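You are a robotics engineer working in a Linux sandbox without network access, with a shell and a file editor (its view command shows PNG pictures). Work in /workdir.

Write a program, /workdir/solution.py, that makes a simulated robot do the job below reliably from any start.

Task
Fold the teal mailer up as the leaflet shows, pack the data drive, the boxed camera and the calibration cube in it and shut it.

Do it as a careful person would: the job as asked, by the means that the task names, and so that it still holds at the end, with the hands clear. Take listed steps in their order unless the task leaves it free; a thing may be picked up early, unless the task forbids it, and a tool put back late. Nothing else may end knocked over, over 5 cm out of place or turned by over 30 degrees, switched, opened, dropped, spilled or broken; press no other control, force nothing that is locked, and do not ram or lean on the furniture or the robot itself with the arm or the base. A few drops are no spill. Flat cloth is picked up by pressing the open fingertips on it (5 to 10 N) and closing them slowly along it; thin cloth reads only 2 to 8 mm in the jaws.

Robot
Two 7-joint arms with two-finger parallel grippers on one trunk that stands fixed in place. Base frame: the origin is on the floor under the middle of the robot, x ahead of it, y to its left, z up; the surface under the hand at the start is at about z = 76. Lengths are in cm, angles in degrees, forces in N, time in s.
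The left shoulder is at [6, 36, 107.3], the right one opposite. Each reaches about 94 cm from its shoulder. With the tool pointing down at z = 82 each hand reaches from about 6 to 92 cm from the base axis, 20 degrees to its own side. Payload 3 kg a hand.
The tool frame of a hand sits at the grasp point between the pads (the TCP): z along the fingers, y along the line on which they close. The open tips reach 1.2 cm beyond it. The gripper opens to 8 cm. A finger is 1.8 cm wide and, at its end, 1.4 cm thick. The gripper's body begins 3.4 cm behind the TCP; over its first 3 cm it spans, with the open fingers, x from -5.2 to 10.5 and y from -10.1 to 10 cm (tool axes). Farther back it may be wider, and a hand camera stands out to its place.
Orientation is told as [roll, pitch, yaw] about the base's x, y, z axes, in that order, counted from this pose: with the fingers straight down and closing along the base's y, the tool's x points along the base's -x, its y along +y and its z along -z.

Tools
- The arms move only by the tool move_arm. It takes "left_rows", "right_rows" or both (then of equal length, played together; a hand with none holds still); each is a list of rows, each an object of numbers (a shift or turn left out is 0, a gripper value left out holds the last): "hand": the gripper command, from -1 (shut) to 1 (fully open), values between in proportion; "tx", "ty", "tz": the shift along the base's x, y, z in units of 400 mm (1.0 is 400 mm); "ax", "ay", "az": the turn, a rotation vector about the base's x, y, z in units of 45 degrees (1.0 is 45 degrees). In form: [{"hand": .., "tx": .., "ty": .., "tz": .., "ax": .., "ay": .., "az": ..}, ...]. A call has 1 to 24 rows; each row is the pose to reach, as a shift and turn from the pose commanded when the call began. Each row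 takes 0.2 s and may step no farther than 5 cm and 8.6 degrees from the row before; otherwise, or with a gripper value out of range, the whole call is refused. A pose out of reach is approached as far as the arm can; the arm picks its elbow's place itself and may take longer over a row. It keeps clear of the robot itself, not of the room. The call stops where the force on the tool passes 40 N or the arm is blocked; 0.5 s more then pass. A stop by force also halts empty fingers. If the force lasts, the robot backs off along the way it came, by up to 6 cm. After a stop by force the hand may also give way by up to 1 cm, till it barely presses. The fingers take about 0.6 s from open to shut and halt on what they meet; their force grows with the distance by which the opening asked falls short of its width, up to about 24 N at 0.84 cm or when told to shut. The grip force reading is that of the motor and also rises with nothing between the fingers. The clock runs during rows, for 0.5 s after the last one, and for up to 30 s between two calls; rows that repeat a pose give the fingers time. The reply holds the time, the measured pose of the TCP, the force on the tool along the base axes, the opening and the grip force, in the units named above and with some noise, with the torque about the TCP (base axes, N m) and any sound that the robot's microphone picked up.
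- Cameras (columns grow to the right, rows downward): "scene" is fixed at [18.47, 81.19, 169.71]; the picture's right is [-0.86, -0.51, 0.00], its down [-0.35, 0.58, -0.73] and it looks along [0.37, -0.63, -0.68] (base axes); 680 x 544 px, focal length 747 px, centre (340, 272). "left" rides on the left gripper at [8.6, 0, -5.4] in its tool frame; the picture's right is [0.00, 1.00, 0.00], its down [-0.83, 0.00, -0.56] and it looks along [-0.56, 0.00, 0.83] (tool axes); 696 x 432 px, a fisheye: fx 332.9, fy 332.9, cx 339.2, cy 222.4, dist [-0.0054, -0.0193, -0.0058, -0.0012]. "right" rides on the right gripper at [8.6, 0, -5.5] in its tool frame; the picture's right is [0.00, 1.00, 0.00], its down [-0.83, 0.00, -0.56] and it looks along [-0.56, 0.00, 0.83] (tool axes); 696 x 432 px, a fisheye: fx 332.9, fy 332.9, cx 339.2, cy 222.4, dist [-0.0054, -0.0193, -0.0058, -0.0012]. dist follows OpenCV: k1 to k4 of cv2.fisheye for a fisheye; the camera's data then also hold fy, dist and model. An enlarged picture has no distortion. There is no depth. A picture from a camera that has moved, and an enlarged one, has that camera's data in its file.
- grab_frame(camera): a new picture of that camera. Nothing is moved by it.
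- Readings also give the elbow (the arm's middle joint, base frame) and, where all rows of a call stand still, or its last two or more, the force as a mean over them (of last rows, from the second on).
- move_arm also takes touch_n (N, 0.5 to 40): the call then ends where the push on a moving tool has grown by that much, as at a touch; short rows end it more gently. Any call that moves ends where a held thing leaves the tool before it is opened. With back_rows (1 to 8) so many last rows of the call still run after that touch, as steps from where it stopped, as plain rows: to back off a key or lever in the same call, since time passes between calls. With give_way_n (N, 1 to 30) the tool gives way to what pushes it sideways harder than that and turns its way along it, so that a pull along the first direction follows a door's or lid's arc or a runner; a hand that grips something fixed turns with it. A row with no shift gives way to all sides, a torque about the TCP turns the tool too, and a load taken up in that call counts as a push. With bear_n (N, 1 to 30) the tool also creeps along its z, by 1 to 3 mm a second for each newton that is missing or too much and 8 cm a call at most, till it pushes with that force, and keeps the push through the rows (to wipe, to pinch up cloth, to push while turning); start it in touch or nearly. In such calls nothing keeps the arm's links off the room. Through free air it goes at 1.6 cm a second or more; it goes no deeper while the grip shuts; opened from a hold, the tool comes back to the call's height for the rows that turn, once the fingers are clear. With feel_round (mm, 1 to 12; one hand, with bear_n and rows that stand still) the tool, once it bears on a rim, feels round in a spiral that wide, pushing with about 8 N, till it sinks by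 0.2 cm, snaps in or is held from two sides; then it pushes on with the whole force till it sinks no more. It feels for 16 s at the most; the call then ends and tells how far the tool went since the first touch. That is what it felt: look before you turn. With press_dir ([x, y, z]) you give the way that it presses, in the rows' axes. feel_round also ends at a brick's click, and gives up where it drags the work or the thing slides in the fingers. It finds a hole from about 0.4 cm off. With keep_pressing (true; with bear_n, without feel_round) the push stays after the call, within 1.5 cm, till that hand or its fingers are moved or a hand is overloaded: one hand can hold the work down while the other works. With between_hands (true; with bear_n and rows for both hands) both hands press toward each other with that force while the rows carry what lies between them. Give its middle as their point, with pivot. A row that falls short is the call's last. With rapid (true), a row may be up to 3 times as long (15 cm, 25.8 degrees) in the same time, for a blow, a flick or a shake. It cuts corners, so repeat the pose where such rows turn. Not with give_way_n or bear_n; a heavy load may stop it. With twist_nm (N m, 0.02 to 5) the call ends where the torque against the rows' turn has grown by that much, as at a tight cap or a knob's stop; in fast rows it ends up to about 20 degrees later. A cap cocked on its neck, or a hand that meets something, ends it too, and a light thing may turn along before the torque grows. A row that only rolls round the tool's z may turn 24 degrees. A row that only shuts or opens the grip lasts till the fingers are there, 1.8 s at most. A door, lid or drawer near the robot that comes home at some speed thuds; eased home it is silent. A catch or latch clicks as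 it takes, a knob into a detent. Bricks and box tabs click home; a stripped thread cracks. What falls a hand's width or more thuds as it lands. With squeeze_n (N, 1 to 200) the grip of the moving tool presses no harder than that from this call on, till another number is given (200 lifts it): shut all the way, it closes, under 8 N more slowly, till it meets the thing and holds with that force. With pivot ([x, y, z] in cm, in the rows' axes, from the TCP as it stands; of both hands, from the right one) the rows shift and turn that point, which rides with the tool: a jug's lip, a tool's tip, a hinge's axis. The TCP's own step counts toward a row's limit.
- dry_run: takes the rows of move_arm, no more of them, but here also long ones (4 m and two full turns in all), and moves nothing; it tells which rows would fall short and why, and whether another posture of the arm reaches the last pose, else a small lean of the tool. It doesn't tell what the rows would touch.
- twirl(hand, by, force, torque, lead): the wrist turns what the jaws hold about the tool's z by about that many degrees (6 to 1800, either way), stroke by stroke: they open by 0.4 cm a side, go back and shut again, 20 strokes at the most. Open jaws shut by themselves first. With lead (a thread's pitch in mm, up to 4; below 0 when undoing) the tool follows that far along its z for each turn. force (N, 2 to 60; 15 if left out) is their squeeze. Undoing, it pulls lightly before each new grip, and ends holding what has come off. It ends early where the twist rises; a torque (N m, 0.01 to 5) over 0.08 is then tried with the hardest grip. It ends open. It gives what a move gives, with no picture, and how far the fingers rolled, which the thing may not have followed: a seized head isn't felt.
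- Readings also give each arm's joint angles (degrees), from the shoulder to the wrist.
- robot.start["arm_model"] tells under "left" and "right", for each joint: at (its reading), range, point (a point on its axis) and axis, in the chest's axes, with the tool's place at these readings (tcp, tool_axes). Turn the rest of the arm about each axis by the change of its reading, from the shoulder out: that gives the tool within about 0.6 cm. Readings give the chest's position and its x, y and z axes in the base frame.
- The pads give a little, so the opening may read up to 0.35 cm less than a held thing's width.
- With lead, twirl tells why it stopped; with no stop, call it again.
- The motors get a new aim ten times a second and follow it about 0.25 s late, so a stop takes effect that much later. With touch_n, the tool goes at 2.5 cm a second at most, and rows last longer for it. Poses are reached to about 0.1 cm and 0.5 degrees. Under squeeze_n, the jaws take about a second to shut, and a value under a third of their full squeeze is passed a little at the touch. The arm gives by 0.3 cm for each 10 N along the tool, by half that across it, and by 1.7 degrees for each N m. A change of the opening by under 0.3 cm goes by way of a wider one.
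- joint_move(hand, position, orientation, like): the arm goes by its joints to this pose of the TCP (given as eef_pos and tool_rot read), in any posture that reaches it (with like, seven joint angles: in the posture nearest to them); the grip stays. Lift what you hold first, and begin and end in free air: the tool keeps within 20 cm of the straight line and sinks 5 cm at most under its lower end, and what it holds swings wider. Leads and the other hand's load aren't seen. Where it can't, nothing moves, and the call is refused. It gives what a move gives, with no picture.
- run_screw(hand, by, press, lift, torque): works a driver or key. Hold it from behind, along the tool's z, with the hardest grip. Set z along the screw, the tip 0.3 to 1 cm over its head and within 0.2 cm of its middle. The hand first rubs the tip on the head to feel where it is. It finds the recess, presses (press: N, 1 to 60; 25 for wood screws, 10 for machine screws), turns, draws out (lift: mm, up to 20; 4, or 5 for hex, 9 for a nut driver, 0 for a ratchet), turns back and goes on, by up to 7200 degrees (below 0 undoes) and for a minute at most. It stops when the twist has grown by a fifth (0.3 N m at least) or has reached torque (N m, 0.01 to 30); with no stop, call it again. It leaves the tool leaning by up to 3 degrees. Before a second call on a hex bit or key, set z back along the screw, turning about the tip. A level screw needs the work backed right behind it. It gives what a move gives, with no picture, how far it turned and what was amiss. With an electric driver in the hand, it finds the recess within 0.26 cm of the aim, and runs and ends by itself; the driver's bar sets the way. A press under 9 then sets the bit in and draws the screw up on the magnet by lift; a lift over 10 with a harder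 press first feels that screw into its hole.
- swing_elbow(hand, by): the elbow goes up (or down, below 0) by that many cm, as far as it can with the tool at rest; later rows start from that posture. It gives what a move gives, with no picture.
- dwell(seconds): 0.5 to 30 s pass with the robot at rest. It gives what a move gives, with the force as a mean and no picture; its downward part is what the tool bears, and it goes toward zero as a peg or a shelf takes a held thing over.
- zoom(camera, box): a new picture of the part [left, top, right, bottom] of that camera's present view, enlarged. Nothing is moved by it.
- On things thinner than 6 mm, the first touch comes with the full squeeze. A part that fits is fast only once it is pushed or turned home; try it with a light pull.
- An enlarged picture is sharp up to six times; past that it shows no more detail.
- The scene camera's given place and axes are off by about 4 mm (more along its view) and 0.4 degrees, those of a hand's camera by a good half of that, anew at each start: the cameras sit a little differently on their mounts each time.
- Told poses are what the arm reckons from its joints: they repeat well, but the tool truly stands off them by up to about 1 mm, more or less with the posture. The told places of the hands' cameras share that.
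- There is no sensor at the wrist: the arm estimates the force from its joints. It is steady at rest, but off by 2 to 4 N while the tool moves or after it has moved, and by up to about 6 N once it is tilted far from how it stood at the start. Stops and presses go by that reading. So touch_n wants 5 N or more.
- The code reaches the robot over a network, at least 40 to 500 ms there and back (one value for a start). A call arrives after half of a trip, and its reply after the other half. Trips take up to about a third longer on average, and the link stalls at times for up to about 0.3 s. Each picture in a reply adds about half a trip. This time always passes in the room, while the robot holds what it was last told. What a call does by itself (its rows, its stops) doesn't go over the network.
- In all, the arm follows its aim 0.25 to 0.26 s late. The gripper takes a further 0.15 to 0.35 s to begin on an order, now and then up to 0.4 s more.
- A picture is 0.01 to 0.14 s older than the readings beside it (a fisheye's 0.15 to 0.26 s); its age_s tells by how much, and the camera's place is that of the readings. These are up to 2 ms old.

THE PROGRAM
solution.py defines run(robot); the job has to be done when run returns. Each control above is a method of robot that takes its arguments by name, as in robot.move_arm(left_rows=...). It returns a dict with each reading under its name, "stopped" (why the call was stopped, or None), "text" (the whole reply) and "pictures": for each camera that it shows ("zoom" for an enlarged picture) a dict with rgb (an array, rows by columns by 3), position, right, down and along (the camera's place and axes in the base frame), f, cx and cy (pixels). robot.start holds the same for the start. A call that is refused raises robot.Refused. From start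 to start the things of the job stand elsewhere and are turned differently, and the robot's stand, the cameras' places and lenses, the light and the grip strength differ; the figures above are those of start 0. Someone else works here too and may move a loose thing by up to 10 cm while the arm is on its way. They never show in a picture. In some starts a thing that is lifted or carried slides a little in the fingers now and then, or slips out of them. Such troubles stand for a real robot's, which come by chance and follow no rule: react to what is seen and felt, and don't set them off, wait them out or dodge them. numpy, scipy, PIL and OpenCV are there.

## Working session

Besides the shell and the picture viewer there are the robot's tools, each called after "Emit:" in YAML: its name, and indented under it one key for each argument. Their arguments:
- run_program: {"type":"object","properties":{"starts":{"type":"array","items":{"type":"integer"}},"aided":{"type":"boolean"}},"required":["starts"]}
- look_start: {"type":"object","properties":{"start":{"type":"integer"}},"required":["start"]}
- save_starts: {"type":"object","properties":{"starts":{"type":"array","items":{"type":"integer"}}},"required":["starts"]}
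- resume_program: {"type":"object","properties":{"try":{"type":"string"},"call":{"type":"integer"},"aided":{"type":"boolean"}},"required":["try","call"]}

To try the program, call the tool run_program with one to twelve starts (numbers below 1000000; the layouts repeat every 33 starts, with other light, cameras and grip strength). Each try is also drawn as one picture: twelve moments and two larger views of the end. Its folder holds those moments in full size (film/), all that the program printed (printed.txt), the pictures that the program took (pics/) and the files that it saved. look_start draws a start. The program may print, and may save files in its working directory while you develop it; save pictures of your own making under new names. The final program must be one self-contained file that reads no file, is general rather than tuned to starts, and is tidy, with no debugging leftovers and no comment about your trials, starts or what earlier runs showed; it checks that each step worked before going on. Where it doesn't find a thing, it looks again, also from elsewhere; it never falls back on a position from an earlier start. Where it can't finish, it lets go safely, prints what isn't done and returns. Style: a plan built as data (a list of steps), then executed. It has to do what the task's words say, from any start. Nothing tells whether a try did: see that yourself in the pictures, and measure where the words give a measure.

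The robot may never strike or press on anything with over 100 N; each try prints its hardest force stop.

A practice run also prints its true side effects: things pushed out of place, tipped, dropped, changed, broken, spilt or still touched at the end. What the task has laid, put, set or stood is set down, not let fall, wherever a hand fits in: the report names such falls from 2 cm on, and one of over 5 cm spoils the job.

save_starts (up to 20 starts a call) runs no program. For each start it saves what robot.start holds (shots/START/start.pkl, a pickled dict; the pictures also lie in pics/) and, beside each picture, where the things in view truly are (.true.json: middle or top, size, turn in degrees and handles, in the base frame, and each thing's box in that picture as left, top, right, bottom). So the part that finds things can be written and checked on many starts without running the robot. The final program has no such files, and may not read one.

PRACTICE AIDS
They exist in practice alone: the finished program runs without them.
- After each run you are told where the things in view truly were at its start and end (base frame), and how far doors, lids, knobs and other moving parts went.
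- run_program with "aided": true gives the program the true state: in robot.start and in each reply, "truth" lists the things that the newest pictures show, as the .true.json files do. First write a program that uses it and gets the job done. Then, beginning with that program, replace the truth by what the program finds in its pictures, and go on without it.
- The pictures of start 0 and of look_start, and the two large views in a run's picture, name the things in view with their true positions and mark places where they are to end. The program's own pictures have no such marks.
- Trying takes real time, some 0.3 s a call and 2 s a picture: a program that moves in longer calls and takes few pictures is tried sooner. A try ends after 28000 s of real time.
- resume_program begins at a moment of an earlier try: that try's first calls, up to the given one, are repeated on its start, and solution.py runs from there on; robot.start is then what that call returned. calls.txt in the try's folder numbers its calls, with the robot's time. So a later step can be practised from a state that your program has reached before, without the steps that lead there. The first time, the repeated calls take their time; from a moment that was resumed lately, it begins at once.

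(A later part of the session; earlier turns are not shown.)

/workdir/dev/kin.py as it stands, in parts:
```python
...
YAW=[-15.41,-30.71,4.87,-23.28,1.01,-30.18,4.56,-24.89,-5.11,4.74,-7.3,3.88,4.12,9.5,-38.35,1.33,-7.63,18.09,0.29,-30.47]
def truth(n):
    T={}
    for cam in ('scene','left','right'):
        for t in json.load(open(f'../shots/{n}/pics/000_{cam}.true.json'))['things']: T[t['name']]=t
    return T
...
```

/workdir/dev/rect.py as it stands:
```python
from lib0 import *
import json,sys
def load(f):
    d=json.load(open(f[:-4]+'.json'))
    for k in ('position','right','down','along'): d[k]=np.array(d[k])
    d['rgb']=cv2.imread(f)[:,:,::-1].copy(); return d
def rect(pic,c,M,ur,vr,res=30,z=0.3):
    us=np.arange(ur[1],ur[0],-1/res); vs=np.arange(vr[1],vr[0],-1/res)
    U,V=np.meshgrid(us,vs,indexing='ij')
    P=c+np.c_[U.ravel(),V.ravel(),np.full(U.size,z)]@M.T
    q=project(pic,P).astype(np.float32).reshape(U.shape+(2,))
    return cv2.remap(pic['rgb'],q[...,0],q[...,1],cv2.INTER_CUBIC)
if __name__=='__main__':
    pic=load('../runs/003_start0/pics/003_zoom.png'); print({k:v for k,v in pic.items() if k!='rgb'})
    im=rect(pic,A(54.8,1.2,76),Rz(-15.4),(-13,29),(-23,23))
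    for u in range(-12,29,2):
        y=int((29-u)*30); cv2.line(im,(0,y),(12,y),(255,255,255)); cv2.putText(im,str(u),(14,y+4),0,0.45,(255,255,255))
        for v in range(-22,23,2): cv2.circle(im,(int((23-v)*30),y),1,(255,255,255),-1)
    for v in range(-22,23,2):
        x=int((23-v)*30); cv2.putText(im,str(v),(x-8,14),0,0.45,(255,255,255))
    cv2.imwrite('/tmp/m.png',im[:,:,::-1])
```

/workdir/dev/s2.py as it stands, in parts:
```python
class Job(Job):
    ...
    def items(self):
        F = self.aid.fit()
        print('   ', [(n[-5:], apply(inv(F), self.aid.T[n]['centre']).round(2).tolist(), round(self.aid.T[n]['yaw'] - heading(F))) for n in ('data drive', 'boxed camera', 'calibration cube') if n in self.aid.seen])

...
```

```bash
cd /workdir/dev; cat s2.py s3.py; cat view.py; cat kin.py emu.py k2.py; cat lib0.py | head -50
```

```text
class Job(Job):
    def side_wall(self, s):
        self.look()
        grip = put(along_u(-s, 10, -1.5), (-HINGE_U - 0.1, -s * 6.4, 3.3))
        u, gap, roll = 0.0, 5.2, 20
        self.go2({-s: [(shift(0, 0, 9) @ grip, 4.0)], s: [(put(along_v(s, 20), (u, s * 28, 14)), gap)]})
        self.go(-s, grip); self.arms.jaws(-s, 0); self.st('grip', -s)
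        rolled = lambda r: turn((s, 0, 0), r, vec(0, -s * (HINGE_V + 0.15), 0))
        self.go(-s, *[rolled(r) @ grip for r in sweep(0, roll, 4)]); self.st('rolled', -s)
        def outer(a, r=0.0):
            lean = np.interp(a + r, (20, 50, 80), (25, 20, 0)); lag = np.interp(a + r, (20, 60, 76), (1.0, 1.1, 1.9))
            edge = apply(rolled(r), (u, s * (HINGE_V + 12 * cos(a) + 0.15 * sin(a)), 0.15 + 12 * sin(a)))
            return put(along_v(s, lean, -5), edge, (0, -s * (gap / 2 + FINGER), TIP - lag))
        self.go(s, shift(0, s * 2, -0.5) @ outer(0, roll), shift(0, s * 0.5, 0) @ outer(0, roll), step=2); self.st('under', s)
        ks = sweep(0, 1, 0.06)
        self.go2({s: [outer(55 * k, roll * (1 - k)) for k in ks], -s: [rolled(roll * (1 - k)) @ grip for k in ks]}); self.st('o55', s, -s)
        self.go(s, *[outer(a) for a in sweep(55, 90, 5)]); self.st('up', s)
        att = along_v(s, 0, -5)
        def over(a):
            r = np.interp(a, (0, 70, 90), (4.3, 5.2, 6.0))
            return put(att, (u, s * (HINGE_V - r * sin(a) + 0.15 * cos(a)), 5.95 + r * cos(a) + 0.15 * sin(a)), (0, -s * (gap / 2 + FINGER), TIP))
        self.go(s, *[over(a) for a in sweep(0, 90, 6)]); self.st('over', s)
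        def down(a):
            r = np.interp(a, (0, 45, 65, 90), (3.95, 4.3, 4.6, 3.2)); v = 8.66 - r * cos(a) - 0.15 * sin(a); g = 9.48 + 0.3 * cos(a) - v
            return put(att, (u, s * v, 5.95 - r * sin(a) + 0.15 * cos(a)), (0, -s * g / 2, TIP)), g
        self.go(s, *[down(x) for x in sweep(0, 90, 4)]); self.st('d90', s)
        self.arms.jaws(s, 0); self.st('shut', s)
        self.arms.jaws(s, 0.85)
        p = self.at(s)
        self.go(s, shift(0, 0, 2.9 - p[2, 3]) @ p, step=0.2); self.st('down', s)
        self.arms.play({s: [self.arms.aim[s]] * 8}, bear_n=20); self.st('bear', s)
        self.arms.jaws(s, 3); self.lift(s, 6); self.st('rel', s)
        self.arms.jaws(-s, 4); self.lift(-s, 8)
        self.go2({s: [self.park(s)], -s: [self.park(-s)]}); self.st('done')

    def item(self, name):
        if name not in self.aid.T: self.aid.peek('scene')
        t = self.aid.T[name]
        return shift(*t['centre']) @ rz(wrap(t['yaw'], 90 if 'cube' in name else 180)), vec(*t['size'])

    def pack(self, name, depth, back, route):
        s = RIGHT
        for attempt in range(3):
            self.aid.peek('right')
            pose, size = self.item(name)
            grip = pose @ put(along_v(s), (-back, 0, size[2] / 2 - depth))
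            self.arms.move(s, (shift(0, 0, 9) @ grip, size[1] + 1.6)); self.arms.move(s, shift(0, 0, 3) @ grip, grip, step=2)
            w = self.arms.jaws(s, 0); print(name, 'width', w, size)
            place = lambda u, v, w: put(along_v(s), (u - back, v, w))
            u, v, w = route[0]; high = 7.2 + size[2] - depth
            try:
                self.arms.move(s, shift(0, 0, 2) @ grip, shift(0, 0, 4) @ grip, step=2)
                self.go(s, place(-3, -17, high), place(-2, v, high), place(u, v, high), step=3); self.st('over', s)
                self.go(s, *[place(*p) for p in route], step=1); self.st('in', s)
                break
            except Trouble as e:
                print('lost', e); self.lift(s, 6)
        self.arms.jaws(s, size[1] + 0.6)
        u, v, w = route[-1]
        self.go(s, place(u, v, 8), place(-3, v, 9), place(-3, -16, 10), step=2); self.st('out', s)
        self.items()

    def items(self):
        F = self.aid.fit()
        print('   ', [(n[-5:], apply(inv(F), self.aid.T[n]['centre']).round(2).tolist(), round(self.aid.T[n]['yaw'] - heading(F))) for n in ('data drive', 'boxed camera', 'calibration cube') if n in self.aid.seen])

    def packing(self):
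        self.pack('data drive', 1.0, 0.6, [(0.5, -2.9, 1.85)])
        self.pack('boxed camera', 1.1, 0.8, [(0, 2.4, 2.4), (0, -0.8, 2.4), (0, 3.4, 2.4), (0.4, 3.4, 1.9)])
        self.pack('calibration cube', 0.9, 0, [(-1, -0.5, 3.15)])
        self.go(RIGHT, self.park(RIGHT))

class Job(Job):
    def lid_axes(self, lid=None):
        """Origin in the middle of the lid's crease, w along the lid, u out of its back."""
        back, lid = self.ang('back'), self.ang('lid') if lid is None else lid
        return shift(*apply(unfold({'back': back})['back'], (LID_U, 0, CARD / 2))) @ ry(90 - back - lid)

    def tuck_axes(self, lid=None, tuck=None):
        return self.lid_axes(lid) @ shift(0, 0, TUCK_U - LID_U) @ ry(-(self.ang('tuck') if tuck is None else tuck))

    def prepare(self, s, start, stops):
        self.arms.prepare(s, self.frame @ start, self.world(stops)); print('plan', self.aid.plan, self.arms.joints(s))

    def hold_wall(self, s):
        self.look()
        spot = put(along_u(s, 40), (0, s * 9.5, 6.15))
        self.go(s, (shift(0, s * 6, 6) @ spot, 7.0), shift(0, 0, 0.9) @ spot)
        if not self.touch(s, 0, 0, -1.6, force=8): raise Trouble('no wall')
        self.arms.bear(s, 22); self.st('hold', s)

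    def tuck(self, s, last=78):
        self.look(); lid, tuck = self.ang('lid'), self.ang('tuck')
        own = put(along_u(s, 15), (0, s * 1.0, 2.4))
        at = lambda k: self.tuck_axes(lid + k * (0 - lid), tuck + k * (last - tuck)) @ own
        away = shift(0, 0, -5)
        stroke = [at(k) for k in sweep(0, 1, 0.05)]
        self.prepare(s, shift(-3, s * 12, 9) @ at(0), [at(0) @ away, at(0)] + stroke)
        self.go(s, (at(0) @ away, 4.0)); self.go(s, at(0), step=2)
        self.arms.jaws(s, 0); self.st('grip', s)
        self.go(s, *stroke); self.st('t1', s, -s)
        self.arms.wait(4)
        self.go(s, *[at(k) for k in sweep(1, 0.5, 0.05)]); self.st('back', s)
        self.arms.jaws(s, 4); self.go(s, at(0.5) @ away, step=2); self.st('rel', s)

    def close(self, s):
        gap, tilt, v = 5.15, -9, 0.0
        att = along_u(s, 0, tilt)
        lid_at = lambda shut: shift(5.55, 0, 5.96) @ ry(-shut)
        tuck_at = lambda shut, bent: lid_at(shut) @ shift(0, 0, TUCK_U - LID_U) @ ry(-bent)
        def on_tuck(shut, bent, r):
            outer = FINGER * np.interp(shut + bent, (90, 108), (1, 0))
            return put(att, apply(tuck_at(shut, bent), (0.15, v, r + outer * 0.6)), (0, -s * (gap / 2 + outer), TIP))
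        def both(shut, bent):
            """The rear finger on the lid and the front finger on the tuck."""
            poses = [on_tuck(shut, bent, r) for r in np.arange(1, 4.6, 0.02)]
            return min(poses, key=lambda p: abs(apply(inv(lid_at(shut)) @ p, (0, s * gap / 2, TIP))[0] - 0.15))
        def path(f, *states):
            return [f(*(a + k * (b - a))) for a, b in zip(np.array(states), np.array(states[1:])) for k in sweep(0, 1, 4 / max(4, abs(b - a).max()))]
        shut, bent = self.ang('lid') + self.ang('back') - 90, self.ang('tuck')
        first = on_tuck(shut - 8, bent, 3.5)
        p1 = path(on_tuck, (shut - 8, bent, 3.5), (shut + 2, bent, 3.5), (30, bent + 16, 3.5), (50, bent + 20, 3.5), (55, 80, 3.5))
        p2 = path(both, (55, 85), (55, 112)); p3 = path(both, (55, 112), (62, 112), (72, 104))
        wide = lambda shut: (put(att, apply(lid_at(shut), (0.15, v, 6.0)), (0, s * 3.5, TIP)), 7.0)
        self.prepare(s, shift(-3, s * 10, 9) @ first, [shift(0, 0, 5) @ first, first] + p1 + p2 + p3)
        self.go(s, (shift(0, 0, 5) @ first, gap), first)
        for n, p in enumerate((p1, p2, p3)):
            self.go(s, *p); self.st(f'p{n + 1}', s, -s)
        self.go(s, *[wide(72)] * 3); self.st('wide', s)
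        for a, b in ((72, 82), (82, 90), (90, 93)):
            self.go(s, *[wide(x) for x in sweep(a, b, 2)]); self.st(f's{b}', s)
        self.arms.wait(3); self.lift(s, 8); self.st('free', s)
        self.go(s, (put(along_u(s), (-4.2, v, 9)), 0.0)); self.touch(s, 0, 0, -3.5, force=12); self.st('press', s); self.lift(s, 8); self.st('free', s)
        self.lift(-s, 3); self.go2({s: [self.park(s)], -s: [shift(0, -s * 6, 4) @ self.at(-s), self.park(-s)]}); self.arms.wait(20); self.aid.peek('scene'); self.st('end')

    def wing(self, s, last=158):
        self.look(); L = self.lid_axes()
        grip = self.tuck_axes() @ put(along_u(-s, 15), (0, s * 1.5, 2.4))
        def at(a):
            r = np.interp(a, (0, 80, 100, 125), (3.4, 3.8, 3.2, 3.7))
            front = r * sin(a) - 0.15 * cos(a); gap = min(4.5, front + 0.15 + np.interp(a, (110, 140), (2.0, 0.0))) if a > 100 else 4.5
            y = np.interp(a, (82, 98), (gap / 2 + FINGER, gap / 2))
            return L @ put(along_u(s, 70), (-front, s * (WING_V + r * cos(a) + 0.15 * sin(a)), 6.3), (-HALF_PAD, -s * y, TIP)), gap
        first = at(-20)[0]
        self.go2({-s: [(put(along_u(-s, 15), (-2, -s * 12, 27)), 4.0), grip @ shift(0, 0, -5)], s: [(put(along_u(s, 40), (6, s * 22, 17)), 4.5), shift(0, s * 6, 0) @ first]})
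        self.go(-s, grip); self.arms.jaws(-s, 0); self.st('grip', -s)
        self.go(s, first, step=2)
        for a, b in ((-20, 45), (45, 122), (122, last)):
            self.go(s, *[at(x) for x in sweep(a, b, 6)]); self.st(f'w{b}', s, -s)
        self.arms.wait(3)
        self.go(s, *[at(x) for x in sweep(last, 100, 7)], shift(0, s * 7, 1) @ at(100)[0]); self.st('rel', s)
        self.go(s, put(along_u(s, 40), (4, s * 23, 18)), self.park(s))
        self.arms.jaws(-s, 4); self.go(-s, grip @ shift(0, 0, -6), put(along_u(-s, 15), (-2, -s * 20, 27)), self.park(-s)); self.st('done')
import sys,pickle
from p0_geo import *
def box(x,y,z): return np.array([(a,b,c) for a in x for b in y for c in z],float)
def hand_parts(w):
    P=[]
    for s in (1,-1):
        g=w/2
        P.append(box((-.88,.88),(s*g,s*(g+1.4)),(-.9,1.2)))
        P.append(np.vstack([box((-.9,.9),(s*(g+.2),s*(g+1.4)),(-.9,)),box((-1.,1.),(s*(g+1.3),s*(g+2.6)),(-2.3,))]))
        P.append(box((-1.05,1.05),(s*(g+1.3),s*(g+2.6)),(-2.3,-3.4)))
    P.append(np.vstack([box((-1.8,1.8),(-10.1,10.1),(-3.4,)),box((-2.6,2.6),(-10.2,10.2),(-8,-11))]))
    P.append(box((-5.2,-2),(-1.7,1.7),(-4.3,-7.9)))
    P.append(box((8,11),(-1.5,1.5),(-4.7,-8)))
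    P.append(np.vstack([box((8.5,9.5),(-.6,.6),(-7,)),box((3,4),(-.6,.6),(-12,))]))
    P.append(box((-3,3),(-8.8,0),(-11,-15)))
    P.append(np.array([(4.4*cos(a),4.4*sin(a),z) for a in range(0,360,30) for z in (-11,-27)]))
    return P
from scipy.spatial import ConvexHull
def render(faces,eye,at,size=(440,380),span=44):
    f=at-eye; f/=np.linalg.norm(f); r=np.cross(f,(0,0,1)) if abs(f[2])<.999 else vec(0,-1,0); r/=np.linalg.norm(r); d=np.cross(f,r); k=size[0]/span
    img=np.full((size[1],size[0],3),235,np.uint8); Z=np.full(img.shape[:2],1e9); ID=np.zeros(img.shape[:2],np.int32); Y,X=np.mgrid[:size[1],:size[0]]
    for i,(P,col,n,gid) in enumerate(faces):
        Q=np.c_[(P-at)@r*k+size[0]/2,(P-at)@d*k+size[1]/2,(P-at)@f]
        nn=vec(n@r/k,n@d/k,n@f)
        if abs(nn[2])<1e-3: continue
        m=np.zeros(img.shape[:2],np.uint8); cv2.fillPoly(m,[(Q[:,:2]*16).astype(np.int32)],1,shift=4); m=m>0
        z=np.clip(Q[0,2]-(nn[0]*(X[m]-Q[0,0])+nn[1]*(Y[m]-Q[0,1]))/nn[2],Q[:,2].min(),Q[:,2].max()); ok=z<Z[m]; idx=(Y[m][ok],X[m][ok])
        Z[idx]=z[ok]; img[idx]=np.array(col)*(0.55+0.45*abs(n@vec(.35,.5,.79))); ID[idx]=gid
    e=(ID!=np.roll(ID,1,0))|(ID!=np.roll(ID,1,1)); img[e]=20
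    return img
def solid(P,col,gid):
    h=ConvexHull(P); return [(P[s],col,e[:3],gid) for s,e in zip(h.simplices,h.equations)]
def scene(F,ang,hands,things):
    faces=[(np.array([(-40,-40,0),(-40,40,0),(40,40,0),(40,-40,0.)]),(230,200,150),vec(0,0,1),0)]; g=1
    for k,T in unfold(ang).items():
        o=np.array(PANELS[k][3]); g+=1
        for z in (0,CARD): faces.append((apply(T,np.c_[o,np.full(len(o),z+0.001)]),(40,170,170) if z else (30,120,130),T[:3,2],g))
        for a,b in zip(o,np.roll(o,1,0)):
            n=vec(a[1]-b[1],b[0]-a[0],0); faces.append((apply(T,[(*a,0),(*b,0),(*b,CARD),(*a,CARD)]),(20,60,60),T[:3,:3]@n/np.linalg.norm(n),g))
    for h,(T,w) in hands.items():
        for P in hand_parts(w): g+=1; faces+=solid(apply(inv(F)@T,P),(240,170,170) if h>0 else (170,170,250),g)
    for k,t in things.items():
        if k in('data drive','boxed camera','calibration cube','post tray'):
            s=np.array(t['size'])/2; c=list(t['centre'])
            if k=='post tray': s[2]=.2; c[2]=76.2
            g+=1; faces+=solid(apply(inv(F)@shift(*c)@rz(t['yaw']),box((-s[0],s[0]),(-s[1],s[1]),(-s[2],s[2]))),{'d':(250,130,30),'b':(40,60,140),'c':(90,90,90),'p':(170,170,170)}[k[0]],g)
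    return faces
if __name__=='__main__':
    S=pickle.load(open(sys.argv[1]+'/snaps.pkl','rb')); views=sys.argv[2]; tags=sys.argv[3:]
    E={'l':vec(0,1,0.02),'r':vec(0,-1,.02),'f':vec(-1,0,.02),'t':vec(0,0,1),'p':vec(-1,.55,.6),'q':vec(-1,-.55,.6)}
    ims=[]
    for tag,F,ang,hands,things in S:
        if tags and tag not in tags: continue
        fc=scene(F,ang,hands,things)
        for v in views:
            at=vec(2,0,10); im=render(fc,at+100*E[v],at); cv2.putText(im,tag,(4,16),0,.55,(200,0,0),2); ims.append(im)
    while len(ims)%3: ims.append(ims[0]*0)
    cv2.imwrite('/tmp/m.png',np.vstack([np.hstack(ims[i:i+3]) for i in range(0,len(ims),3)])[:,:,::-1])
import pickle, json
from p0_geo import *
M = pickle.load(open('../shots/0/start.pkl','rb'))['arm_model']
def fk(side, q):
    m = M[NAME[side]]; T = shift(0,0,107.3); Ts = []
    for i in range(7):
        T = T @ turn(m['axis'][i], q[i]-m['at'][i], vec(*m['point'][i])); Ts.append(T)
    E = np.eye(4); E[:3,:3] = np.array(m['tool_axes']).T; E[:3,3] = m['tcp']
    P = [apply(Ts[i], m['point'][i]) for i in range(7)]
    return T @ E, P, [Ts[i][:3,:3] @ m['axis'][i] for i in range(7)]
def ik(side, pose, q0=None, swing=0.0):
    m = M[NAME[side]]; lo, hi = np.array(m['range']).T
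    def res(q):
        T, P, _ = fk(side, q); n = np.cross(P[4]-P[0], (0,0,1)); n /= np.linalg.norm(n)
        return np.r_[(T-pose)[:3,3], rotvec(T, pose)*0.3, 0.03*((P[3]-P[0]) @ n + side*swing)]
    best = None
    for q7 in ([None] if q0 is not None else [-120,0,100]):
        q = np.array(q0 if q7 is None else [side*20,20,0,110,0,50,q7], float)
        r = optimize.least_squares(res, np.clip(q, lo+1, hi-1), bounds=(lo,hi), xtol=1e-4, ftol=1e-4, max_nfev=40)
        if best is None or r.cost < best.cost: best = r
        if r.cost < 1e-3: break
    return best.x, np.linalg.norm(best.fun[:6])
def balls(side, q):
    T, P, A = fk(side, q); z = T[:3,2]; out = []
    fore = A[4] * np.sign(A[4] @ (P[4]-P[3])); e = P[4] - 38.4*fore
    for k in np.linspace(0,1,9): out.append((e + k*(P[4]-e), 6.0))
    for k in np.linspace(0.45,1,5):
        out.append((e + k*(P[4]-e) + 7*A[5]*SGN[side], 5.0))
    out.append((P[3], 7))
    top = T[:3,3] - 20.7*z
    for k in np.linspace(0,1,3): out.append((P[4] + k*(top-P[4]), 5.5))
    for d in (12,16,24,26): out.append((T[:3,3]-d*z, 4.8))
    return np.array([o[0] for o in out]), np.array([o[1] for o in out])
SGN = {1:-1, -1:-1}
def clear(ql, qr):
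    a, ra = balls(1, ql); b, rb = balls(-1, qr)
    return (np.linalg.norm(a[:,None]-b[None], axis=2) - ra[:,None] - rb[None]).min()
def reach(side, pose):
    top = pose[:3,3] - 20.7*pose[:3,2]; d = top - vec(6,36*side,107.3); z = pose[:3,2]
    r = d - (d@z)*z; w = top - 8.8*r/np.linalg.norm(r)
    return 71.8 - np.linalg.norm(w - vec(6,36*side,107.3))
YAW=[-15.41,-30.71,4.87,-23.28,1.01,-30.18,4.56,-24.89,-5.11,4.74,-7.3,3.88,4.12,9.5,-38.35,1.33,-7.63,18.09,0.29,-30.47]
def truth(n):
    T={}
    for cam in ('scene','left','right'):
        for t in json.load(open(f'../shots/{n}/pics/000_{cam}.true.json'))['things']: T[t['name']]=t
    return T
def frame(n): return shift(*truth(n)['teal mailer']['centre'][:2],76) @ rz(YAW[n])
def pair(F, poses):
    q = {s: ik(s, F @ p) for s, p in poses.items()}
    return clear(q[1][0], q[-1][0]), min(reach(s, F@p) for s,p in poses.items()), max(v[1] for v in q.values())
from kin import *
from scipy.spatial.transform import Rotation as Ro
AX = {s: np.array(M[NAME[s]]['axis']) for s in NAME}; PT = {s: np.array(M[NAME[s]]['point']) for s in NAME}; AT = {s: np.array(M[NAME[s]]['at']) for s in NAME}
EE = {}
for s in NAME:
    E = np.eye(4); E[:3,:3] = np.array(M[NAME[s]]['tool_axes']).T; E[:3,3] = M[NAME[s]]['tcp']; EE[s] = E
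LO, HI = np.array(M['left']['range']).T
def fast(s, q):
    R = np.eye(3); t = vec(0,0,107.3); P = np.zeros((7,3)); A = np.zeros((7,3))
    for i in range(7):
        a = AX[s][i]; P[i] = R @ PT[s][i] + t; A[i] = R @ a
        R = R @ cv2.Rodrigues(a / np.linalg.norm(a) * math.radians(q[i] - AT[s][i]))[0]; t = P[i] - R @ PT[s][i]
    T = np.eye(4); T[:3,:3] = R; T[:3,3] = t
    return T @ EE[s], P, A
def follow(s, q, pose, pull=0.0, ref=None, its=3):
    q = np.array(q, float)
    for _ in range(its):
        T, P, A = fast(s, q)
        J = np.vstack([np.cross(A, T[:3,3] - P).T / 100, A.T])
        e = np.r_[(pose - T)[:3,3] / 100, cv2.Rodrigues(pose[:3,:3] @ T[:3,:3].T)[0].ravel()]
        Ji = J.T @ np.linalg.inv(J @ J.T + 1e-4 * np.eye(6)); dq = Ji @ e
        if pull: dq += (np.eye(7) - np.linalg.pinv(J) @ J) @ np.radians(ref - q) * pull / its
        q = np.clip(q + np.degrees(dq), LO, HI)
    return q
if __name__ == '__main__':
    np.set_printoptions(precision=0, suppress=True, linewidth=150)
    for pull, refk in ((0, 0), (0.01, 'mid'), (0.03, 'mid'), (0.01, 'home'), (0.03, 'home'), (0.1,'home')):
        errs = []
        for run in ('042', '045'):
            L = pickle.load(open(f'../runs/{run}_start0/log.pkl', 'rb'))
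            for a, b in zip(L, L[1:]):
                if not b[0]: continue
                for s, rows in b[0].items():
                    q = a[1][s][0]; ref = (LO + HI) / 2 if refk == 'mid' else AT[s]
                    if np.linalg.norm((fast(s, b[1][s][0])[0] - rows[-1])[:3,3]) > 1.2: continue
                    for p in rows: q = follow(s, q, p, pull, ref)
                    errs.append(np.abs(q - b[1][s][0]).max())
                    if pull == 0 and errs[-1] > 12: print(run, b[3], s, len(rows), a[1][s][0], '->', b[1][s][0], 'emu', q)
        print(pull, refk, np.mean(errs).round(2), np.percentile(errs, [50, 90, 100]))
exec(open('/tmp/core.py').read())
import time
np.set_printoptions(precision=1,suppress=True,linewidth=170)
K={s:Linkage(MODEL[NAME[s]],(0,0,107.3)) for s in NAME}
far=(np.array([[0,0,300.]]),np.array([1.]))
def trial(s,F,poses):
    path=[F@p for p in poses]; path=[path[0]]+[p for p,_ in Arms.track(path[0],0,path[1:],6,12)]
    c,q=K[s].best_start(path,far,K[s].at); q0=q; w=0; lo=99
    for p in path: q=K[s].follow(q,p); w=np.maximum(w,K[s].strain(q,p,far)); lo=min(lo,q[5])
    return f'c{c:.2f} q6min {lo:.0f}'
def tk(lid,t): return shift(6.05,0,5.95)@ry(4-lid)@shift(0,0,10.94)@ry(-t)
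for xy in ((48,5),(55,7),(62,7)):
  F=shift(*xy,76)
  for s in (1,-1):
    out=f'{xy} {s}: '
    for lean,v,lid,t in ((15,2,-15,70),(15,2,0,75),(40,2,0,80),(55,4.6,0,85)):
        own=put(along_u(s,lean),(0,s*v,2.8))
        out+=f' [{lean},{lid},{t}: '+trial(s,F,[shift(0,0,8)@tk(0,0)@own]+[tk(lid*k,t*k)@own for k in np.linspace(0,1,9)])+']'
    print(out)
import math, pickle
import numpy as np, cv2
from scipy.spatial.transform import Rotation as Rot
np.set_printoptions(precision=2, suppress=True, linewidth=160)
R0 = np.diag([-1.0, 1.0, -1.0])
def A(*x): return np.array(x, float)
def unit(v):
    v=np.asarray(v,float); return v/np.linalg.norm(v)
def rot(axis, deg): return Rot.from_rotvec(unit(axis)*math.radians(deg)).as_matrix()
def Rx(d): return rot((1,0,0),d)
def Ry(d): return rot((0,1,0),d)
def Rz(d): return rot((0,0,1),d)
def rpy(r,p,y): return Rz(y)@Ry(p)@Rx(r)@R0
def to_rpy(R): return Rot.from_matrix(R@R0).as_euler('xyz',degrees=True)
def rv(R): return Rot.from_matrix(R).as_rotvec(degrees=True)
class Bot:
    def __init__(s, robot):
        s.r=robot; s.last=robot.start; s.cmd={}; s.grip={}; s.truth={}; s.n=0
        for h in ('left','right'):
            s.sync(h); s.grip[h]=min(1,s.last[h+'_grip_width']/4-1)
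        s.take(robot.start)
    def take(s,rep):
        if 'left_eef_pos' in rep: s.last=rep
        for t in rep.get('truth',[]) or []: s.truth[t['name']]=t
        s.rep=rep
        return rep
    def pose(s,h): return A(*s.last[h+'_eef_pos']), rpy(*s.last[h+'_tool_rot'])
    def force(s,h): return A(*s.last[h+'_contact_force'])
    def width(s,h): return s.last[h+'_grip_width']
    def sync(s,h): s.cmd[h]=s.pose(h)
    def rows(s,paths,**kw):
        """paths: hand -> list of (p,R,grip)"""
        n=len(next(iter(paths.values())))
        for i in range(0,n,24):
            args={}
            for h,P in paths.items():
                p0,R_0=s.cmd[h]; out=[]
                for p,R,g in P[i:i+24]:
                    d=(p-p0)/40; a=rv(R@R_0.T)/45
                    row=dict(tx=d[0],ty=d[1],tz=d[2],ax=a[0],ay=a[1],az=a[2])
                    if g is not None: row['hand']=g; s.grip[h]=g
                    out.append({k:float(v) for k,v in row.items()})
                args[h+'_rows']=out
            rep=s.take(s.r.move_arm(**args,**kw)); s.n+=1
            for h,P in paths.items():
                s.cmd[h]=P[i:i+24][-1][:2]
            if rep['stopped'] or 'bear_n' in kw or 'give_way_n' in kw:
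                for h in paths: s.sync(h)
            for h in paths:
                if not rep['stopped'] and np.linalg.norm(s.pose(h)[0]-s.cmd[h][0])>0.3 and np.linalg.norm(s.force(h))<5:
```

View /workdir/start0/pics/000_scene.png

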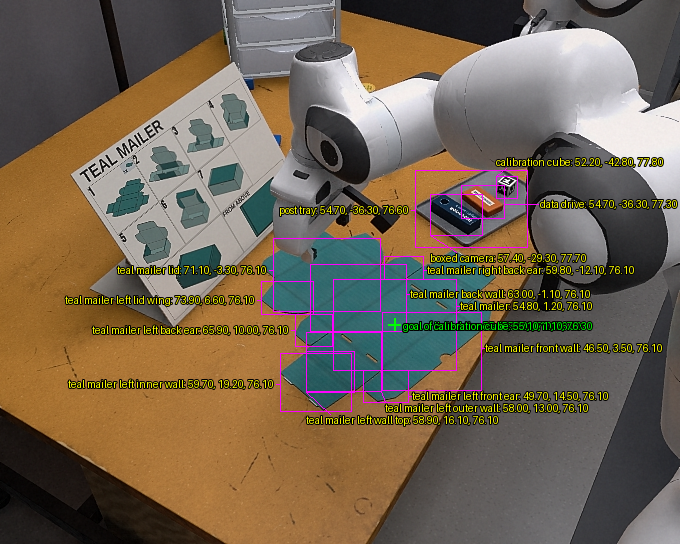

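```bash
cd /workdir/dev; cat lay.py; cat mont.py; ls ../runs | tail -8; ls ../runs/058_start0 ../runs/058_start0/film; python - <<'E'
from kin import *
for n in range(20):
    T=truth(n); m=T['teal mailer']; 
    tr=T.get('post tray'); lf=[ (k,v) for k,v in T.items() if 'leaflet' in k or 'instr' in k]
    S=pickle.load(open(f'../shots/{n}/start.pkl','rb'))
    print(n, m['centre'][:2], YAW[n], 'tray', tr and (tr['centre'][:2], tr['yaw']), 'L',np.round(S['left_eef_pos']), 'R',np.round(S['right_eef_pos']), [k for k in T if 'teal' not in k and k not in('post tray','data drive','boxed camera','calibration cube')])
E
```

```text
from rect import *
ims=[]
for n in range(20):
    pic=load(f'../shots/{n}/pics/000_scene.png')
    im=rect(pic,A(0,0,76),np.eye(3),(20,110),(-60,70),res=2.6,z=0).copy()
    T={}
    for cam in ('scene','left','right'):
        for t in json.load(open(f'../shots/{n}/pics/000_{cam}.true.json'))['things']: T[t['name']]=t
    px=lambda p:(int((70-p[1])*2.6),int((110-p[0])*2.6))
    for k in ('post tray','teal mailer'):
        if k not in T: continue
        t=T[k]; M=Rz(t['yaw'])[:2,:2]; P=[A(*t['centre'][:2])+M@A(a*t['size'][0]/2,b*t['size'][1]/2) for a,b in((1,1),(1,-1),(-1,-1),(-1,1))]
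        cv2.polylines(im,[np.array([px(p) for p in P])],True,(255,255,255))
    cv2.line(im,px((20,0)),px((110,0)),(255,0,0)); cv2.line(im,px((50,-60)),px((50,70)),(255,0,0))
    cv2.putText(im,str(n),(4,18),0,0.6,(255,255,0),2)
    ims.append(im)
cv2.imwrite('/tmp/m.png',np.vstack([np.hstack(ims[i:i+4]) for i in range(0,20,4)])[:,:,::-1])
import sys
from PIL import Image
out=sys.argv[1]; cols=int(sys.argv[2]); w=int(sys.argv[3]); fs=sys.argv[4:]
ims=[Image.open(f).convert('RGB') for f in fs]
ims=[i.resize((w,int(i.height*w/i.width)),Image.LANCZOS) for i in ims]
h=max(i.height for i in ims); rows=(len(ims)+cols-1)//cols
W=Image.new('RGB',(w*cols,h*rows))
for k,i in enumerate(ims): W.paste(i,(w*(k%cols),h*(k//cols)))
W.save(out)
051_start0
052_start0
053_start0
054_start0
055_start0
056_start0
057_start0
058_start0
../runs/058_start0:
calls.txt
film
film.png
log.pkl
pics
printed.txt
snaps.pkl
solution.py

../runs/058_start0/film:
00_437s.png
01_463s.png
02_463s.png
03_488s.png
04_519s.png
05_519s.png
06_547s.png
07_547s.png
08_590s.png
09_590s.png
10_590s.png
11_591s.png
0 [54.8, 1.2] -15.41 tray ([54.7, -36.3], -21.0) L [ 62.  12. 100.] R [ 48. -34. 108.] []
1 [46.5, 27.2] -30.71 tray ([60.1, -10.7], -6.0) L [ 46.  24. 108.] R [ 63. -18. 100.] ['toy eggplant', 'toy carrot', 'toy lemon', 'small screwdriver']
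2 [60.1, 10.6] 4.87 tray ([62.5, -24.7], -124.0) L [ 56.  14. 107.] R [ 46. -25. 106.] []
3 [58.6, 30.5] -23.28 tray ([60.8, -16.6], -25.0) L [ 50.  31. 104.] R [ 64. -18. 101.] ['toy eggplant']
4 [55.7, 29.5] 1.01 tray ([57.7, -11.4], -136.0) L [ 57.  35. 106.] R [ 50. -12. 107.] []
5 [54.7, 12.2] -30.18 tray ([58.0, -28.7], -23.0) L [ 51.  14. 102.] R [ 59. -31. 106.] []
6 [43.4, 12.4] 4.56 tray ([53.1, -28.2], 101.0) L [ 53.  13. 109.] R [ 55. -36.  99.] ['toy eggplant', 'toy carrot', 'toy lemon']
7 [61.5, 12.8] -24.89 tray ([63.5, -24.6], -154.0) L [ 61.  25. 106.] R [ 50. -28. 110.] []
8 [53.8, 16.0] -5.11 tray ([58.9, -22.1], 104.0) L [ 55.  26. 109.] R [ 59. -23. 101.] ['toy eggplant']
9 [63.6, 14.8] 4.74 tray None L [ 60.  19. 106.] R [ 44. -29. 105.] []
10 [57.0, 9.9] -7.3 tray ([63.7, -25.3], -156.0) L [ 55.  18. 106.] R [ 61. -30. 108.] []
11 [58.1, 19.7] 3.88 tray None L [ 63.  20. 102.] R [ 61. -23. 108.] []
12 [66.5, 30.2] 4.12 tray ([76.9, -2.7], 89.0) L [ 56.  38. 105.] R [ 63. -18. 101.] ['toy eggplant']
13 [59.3, 14.9] 9.5 tray None L [ 63.  19. 107.] R [ 51. -23. 109.] []
14 [59.0, 15.1] -38.35 tray None L [ 62.  19. 100.] R [ 51. -29. 109.] []
15 [48.9, 12.0] 1.33 tray ([53.2, -29.2], 49.0) L [ 53.  10. 110.] R [ 41. -31. 103.] []
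16 [59.6, 7.4] -7.63 tray ([61.7, -27.6], 89.0) L [ 55.  11. 101.] R [ 50. -30. 102.] []
17 [59.3, 4.9] 18.09 tray ([61.3, -29.9], 110.0) L [ 41.   5. 110.] R [ 45. -38. 110.] []
18 [56.1, 12.0] 0.29 tray ([63.6, -21.1], 78.0) L [ 52.  23. 100.] R [ 54. -22. 100.] []
19 [51.5, 9.3] -30.47 tray ([53.1, -32.0], 26.0) L [ 41.   4. 109.] R [ 45. -38. 110.] []
```

```bash
cd /workdir/dev; python - <<'E'
import cv2, numpy as np
ims=[]
for n in range(20):
    im=cv2.imread(f'../shots/{n}/pics/000_scene.png'); im=cv2.resize(im,(400,320),interpolation=cv2.INTER_AREA); cv2.putText(im,str(n),(5,25),0,.9,(0,0,255),2); ims.append(im)
cv2.imwrite('/tmp/m.png',np.vstack([np.hstack(ims[i:i+5]) for i in range(0,20,5)]))
E
```

```text
(no output)
```

View /tmp/m.png

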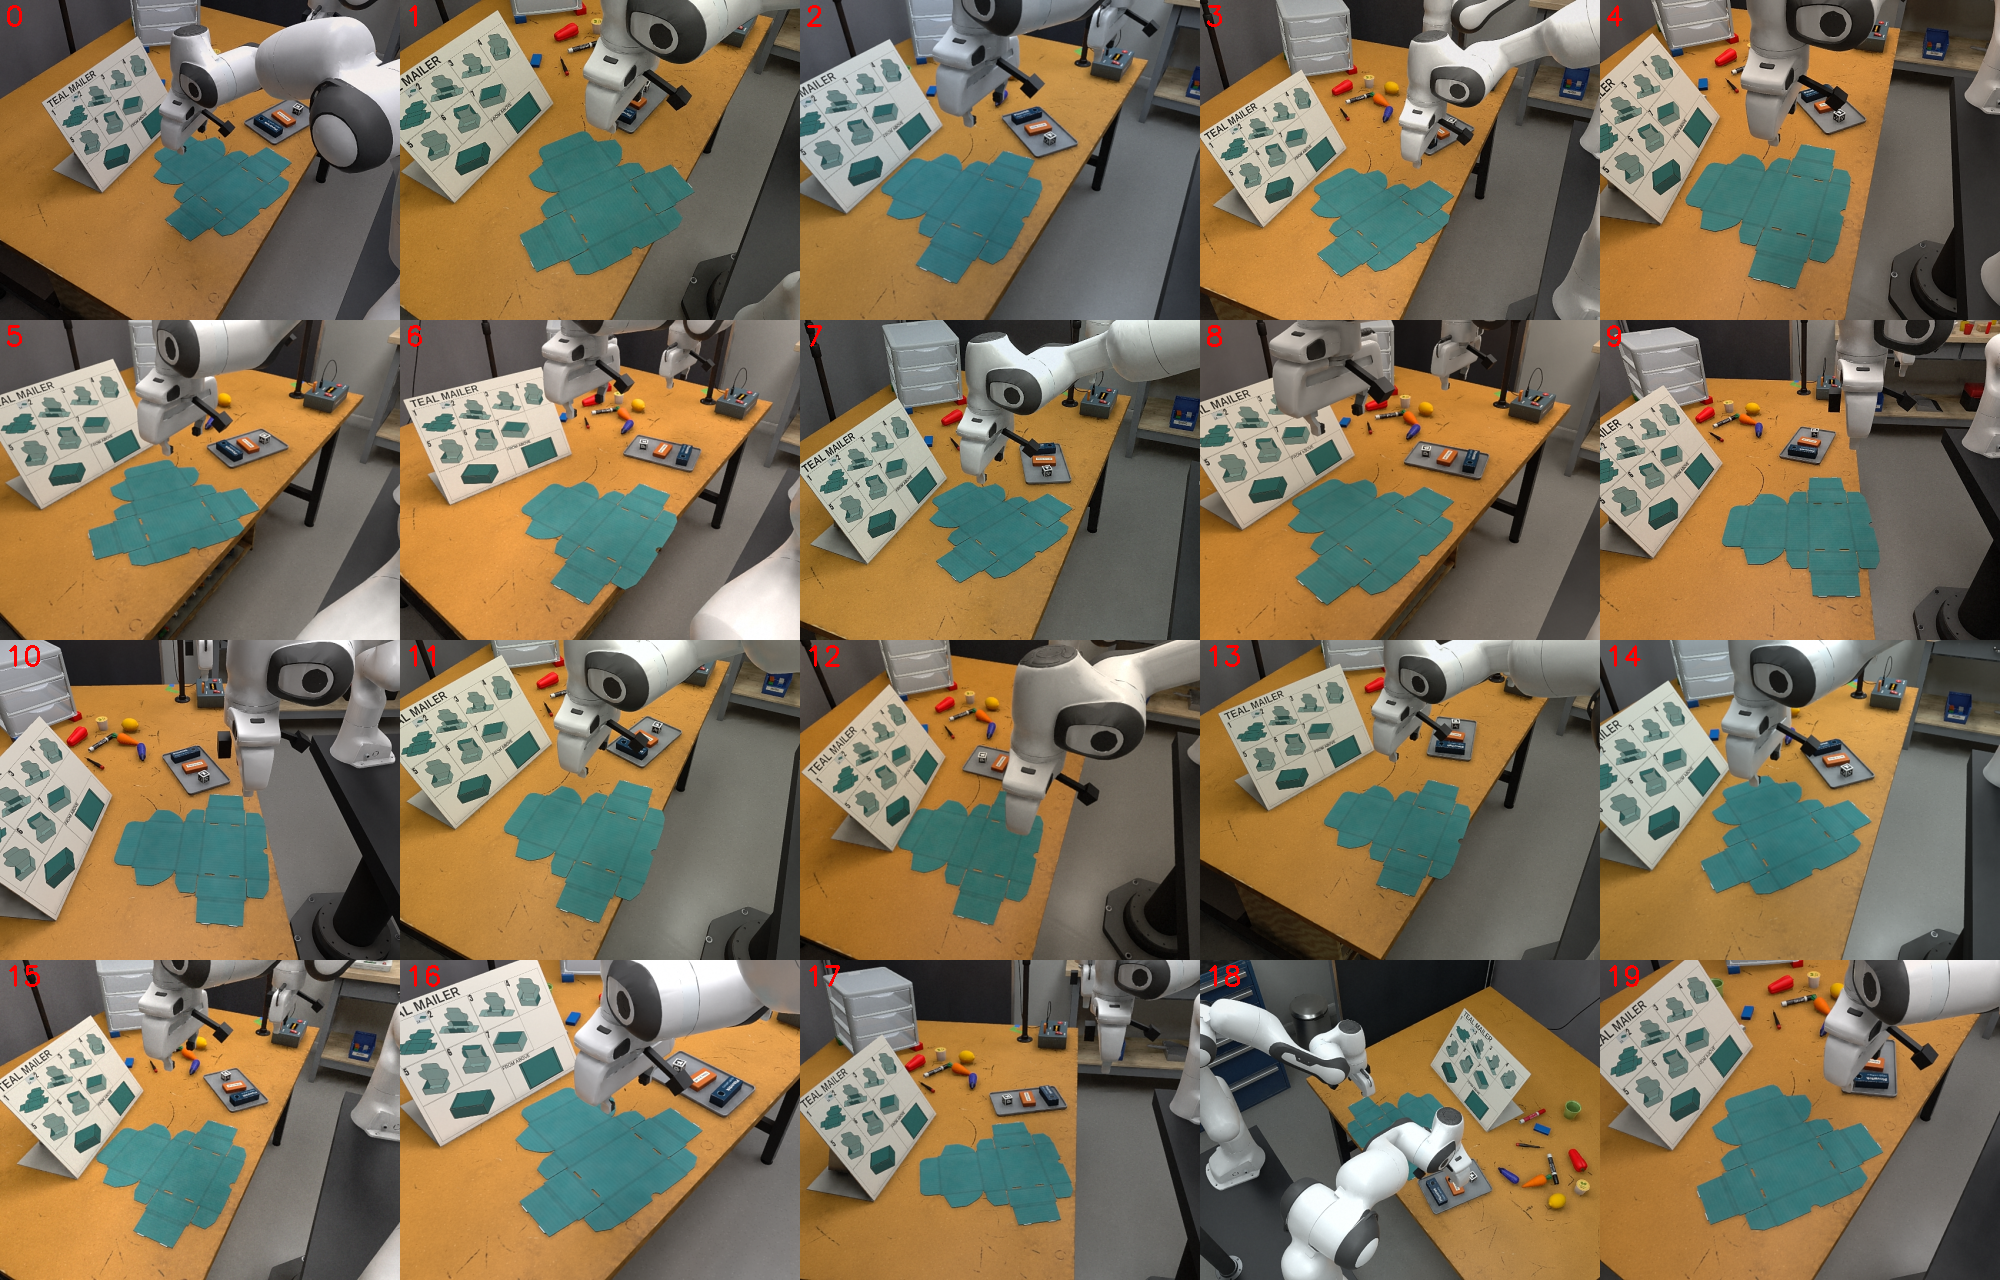

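```bash
cd /workdir/runs; for r in 036 039 042 045 049 051 053 055 057 058; do echo $r $(ls ${r}_start0/pics | grep png | tr '\n' ' '); done; cat 058_start0/printed.txt | tail -22; python - <<'E'
import json
print(json.load(open('/workdir/shots/1/pics/000_left.json')))
d=json.load(open('/workdir/shots/1/pics/000_left.true.json'))
for t in d['things'][:4]: print(t)
print([k for k in d])
E
```

```text
036 000_left.png 000_right.png 000_scene.png
039
042
045
049
051 206_scene.png
053 208_right.png 218_right.png 228_right.png
055
057
058 304_scene.png
plan (np.float64(0.05221505196158345), array([-25.39,  27.93,  67.1 , 101.31, -35.25,  63.94, -35.66])) [-24.6  27.5  66.3 101.2 -34.9  64.  -35.8]
#4 p1 R[-3.77 -0.01 11.52] F[-4. -2.  4.] g5.2 e-31 L[ 0.03 10.47  6.64] F[ 2. -0. 21.] g7.0 e56 | F=89 B?86 Lid=54 T=77 Lw=91 Lo=90 Lt=84 Li=95 Rw=91 Rt=83 Ri?97 | d-0.02,-0.08,-0.4
#5 p2 R[-2.1  -0.   10.43] F[-6. -1.  4.] g5.2 e-31 L[ 0.03 10.46  6.63] F[-0.  3. 22.] g7.0 e56 | F=89 B?86 Lid=54 T=110 Lw=91 Lo=90 Lt=84 Li=95 Rw=91 Rt=83 Ri?97 | d-0.02,-0.08,-0.4
#6 p3 R[-2.79 -0.03  8.91] F[-1. -0.  6.] g5.3 e-30 L[ 0.04 10.46  6.63] F[ 0.  2. 22.] g7.0 e55 | F=89 B?86 Lid=68 T=103 Lw=91 Lo=90 Lt=84 Li=95 Rw=91 Rt=83 Ri?97 | d-0.02,-0.08,-0.4
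#7 wide R[-3.73 -0.03  8.59] F[ 0. -0. -0.] g7.0 e-30 | F=89 B?86 Lid=72 T=102 Lw=91 Lo=90 Lt=84 Li=95 Rw=91 Rt=83 Ri?97 | d-0.02,-0.08,-0.4
#8 s82 R[-3.93 -0.02  7.75] F[-1. -1.  4.] g7.0 e-30 | F=89 B?86 Lid=79 T=98 Lw=91 Lo=90 Lt=84 Li=95 Rw=91 Rt=83 Ri?97 | d-0.02,-0.08,-0.4
#9 s90 R[-4.05 -0.03  6.82] F[-1.  1.  3.] g7.0 e-30 | F=89 B?86 Lid=88 T=92 Lw=91 Lo=90 Lt=84 Li=95 Rw=91 Rt?83 Ri?97 | d-0.02,-0.08,-0.4
#10 s93 R[-4.08 -0.04  6.5 ] F[0. 1. 4.] g7.0 e-30 | F=89 B?86 Lid=91 T=89 Lw=91 Lo=90 Lt=84 Li=95 Rw=91 Rt?83 Ri?97 | d-0.02,-0.08,-0.4
#13 free R[-4.11 -0.04 14.38] F[-0.  0. -1.] g7.0 e-31 | F=89 B=91 Lid=91 T=88 Lw=91 Lo=90 Lt=84 Li=95 Rw?91 Rt=83 Ri?97 | d-0.01,-0.07,-0.3
#15 press R[-4.2 -0.   6.9] F[-0. -2.  5.] g0.0 e-31 | F=89 B?91 Lid=91 T=88 Lw=91 Lo=90 Lt=84 Li=95 Rw=91 Rt?83 Ri?97 | d-0.02,-0.08,-0.4
#17 free R[-4.21 -0.   14.72] F[-1.  1. -1.] g0.0 e-32 | F=89 B=91 Lid=91 T=88 Lw=91 Lo=90 Lt=84 Li=95 Rw?91 Rt=83 Ri?97 | d-0.01,-0.07,-0.3
#22 end | F?89 B?91 Lid?91 T?88 Lw=91 Rw=91 | d0.04,-0.16,-0.0
{'position': [37.35, 24.29, 113.24], 'right': [0.0001, 1.0, -0.0], 'down': [0.828, -0.0, 0.5607], 'along': [0.5607, -0.0, -0.828], 'f': 332.9, 'cx': 339.2, 'cy': 222.4, 'fy': 332.9, 'dist': [-0.0054, -0.0193, -0.0058, -0.0012], 'model': 'fisheye', 'age_s': 0.252}
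{'name': 'teal mailer', 'centre': [46.5, 27.2, 76.1], 'size': [18.6, 11.3, 0.3], 'yaw': -121.0, 'tilt': 0, 'foot_top_z': [76.0, 76.3], 'box': [268, 24, 461, 181]}
{'name': 'data drive', 'centre': [60.1, -10.7, 77.3], 'size': [8.0, 4.5, 1.8], 'yaw': -10.0, 'tilt': 0, 'foot_top_z': [76.4, 78.2], 'box': [96, 186, 131, 238]}
{'name': 'teal mailer inside', 'top': [46.8, 27.0, 76.3], 'size': [14.2, 8.6], 'yaw': -121.0}
{'name': 'boxed camera', 'centre': [60.8, -3.2, 77.7], 'size': [10.0, 3.6, 2.6], 'yaw': -3.0, 'tilt': 0, 'foot_top_z': [76.4, 79.0], 'box': [128, 182, 172, 251]}
['time_s', 'things']ls: cannot access '039_start0/pics': No such file or directory
ls: cannot access '042_start0/pics': No such file or directory
ls: cannot access '045_start0/pics': No such file or directory
ls: cannot access '049_start0/pics': No such file or directory
ls: cannot access '055_start0/pics': No such file or directory
ls: cannot access '057_start0/pics': No such file or directory
```

```bash
cd /workdir/dev; python mont.py /tmp/m.png 3 660 ../shots/{1,2,5,9,12,16}/pics/000_left.png ../shots/{3,7,18}/pics/000_right.png
```

```text
(no output)
```

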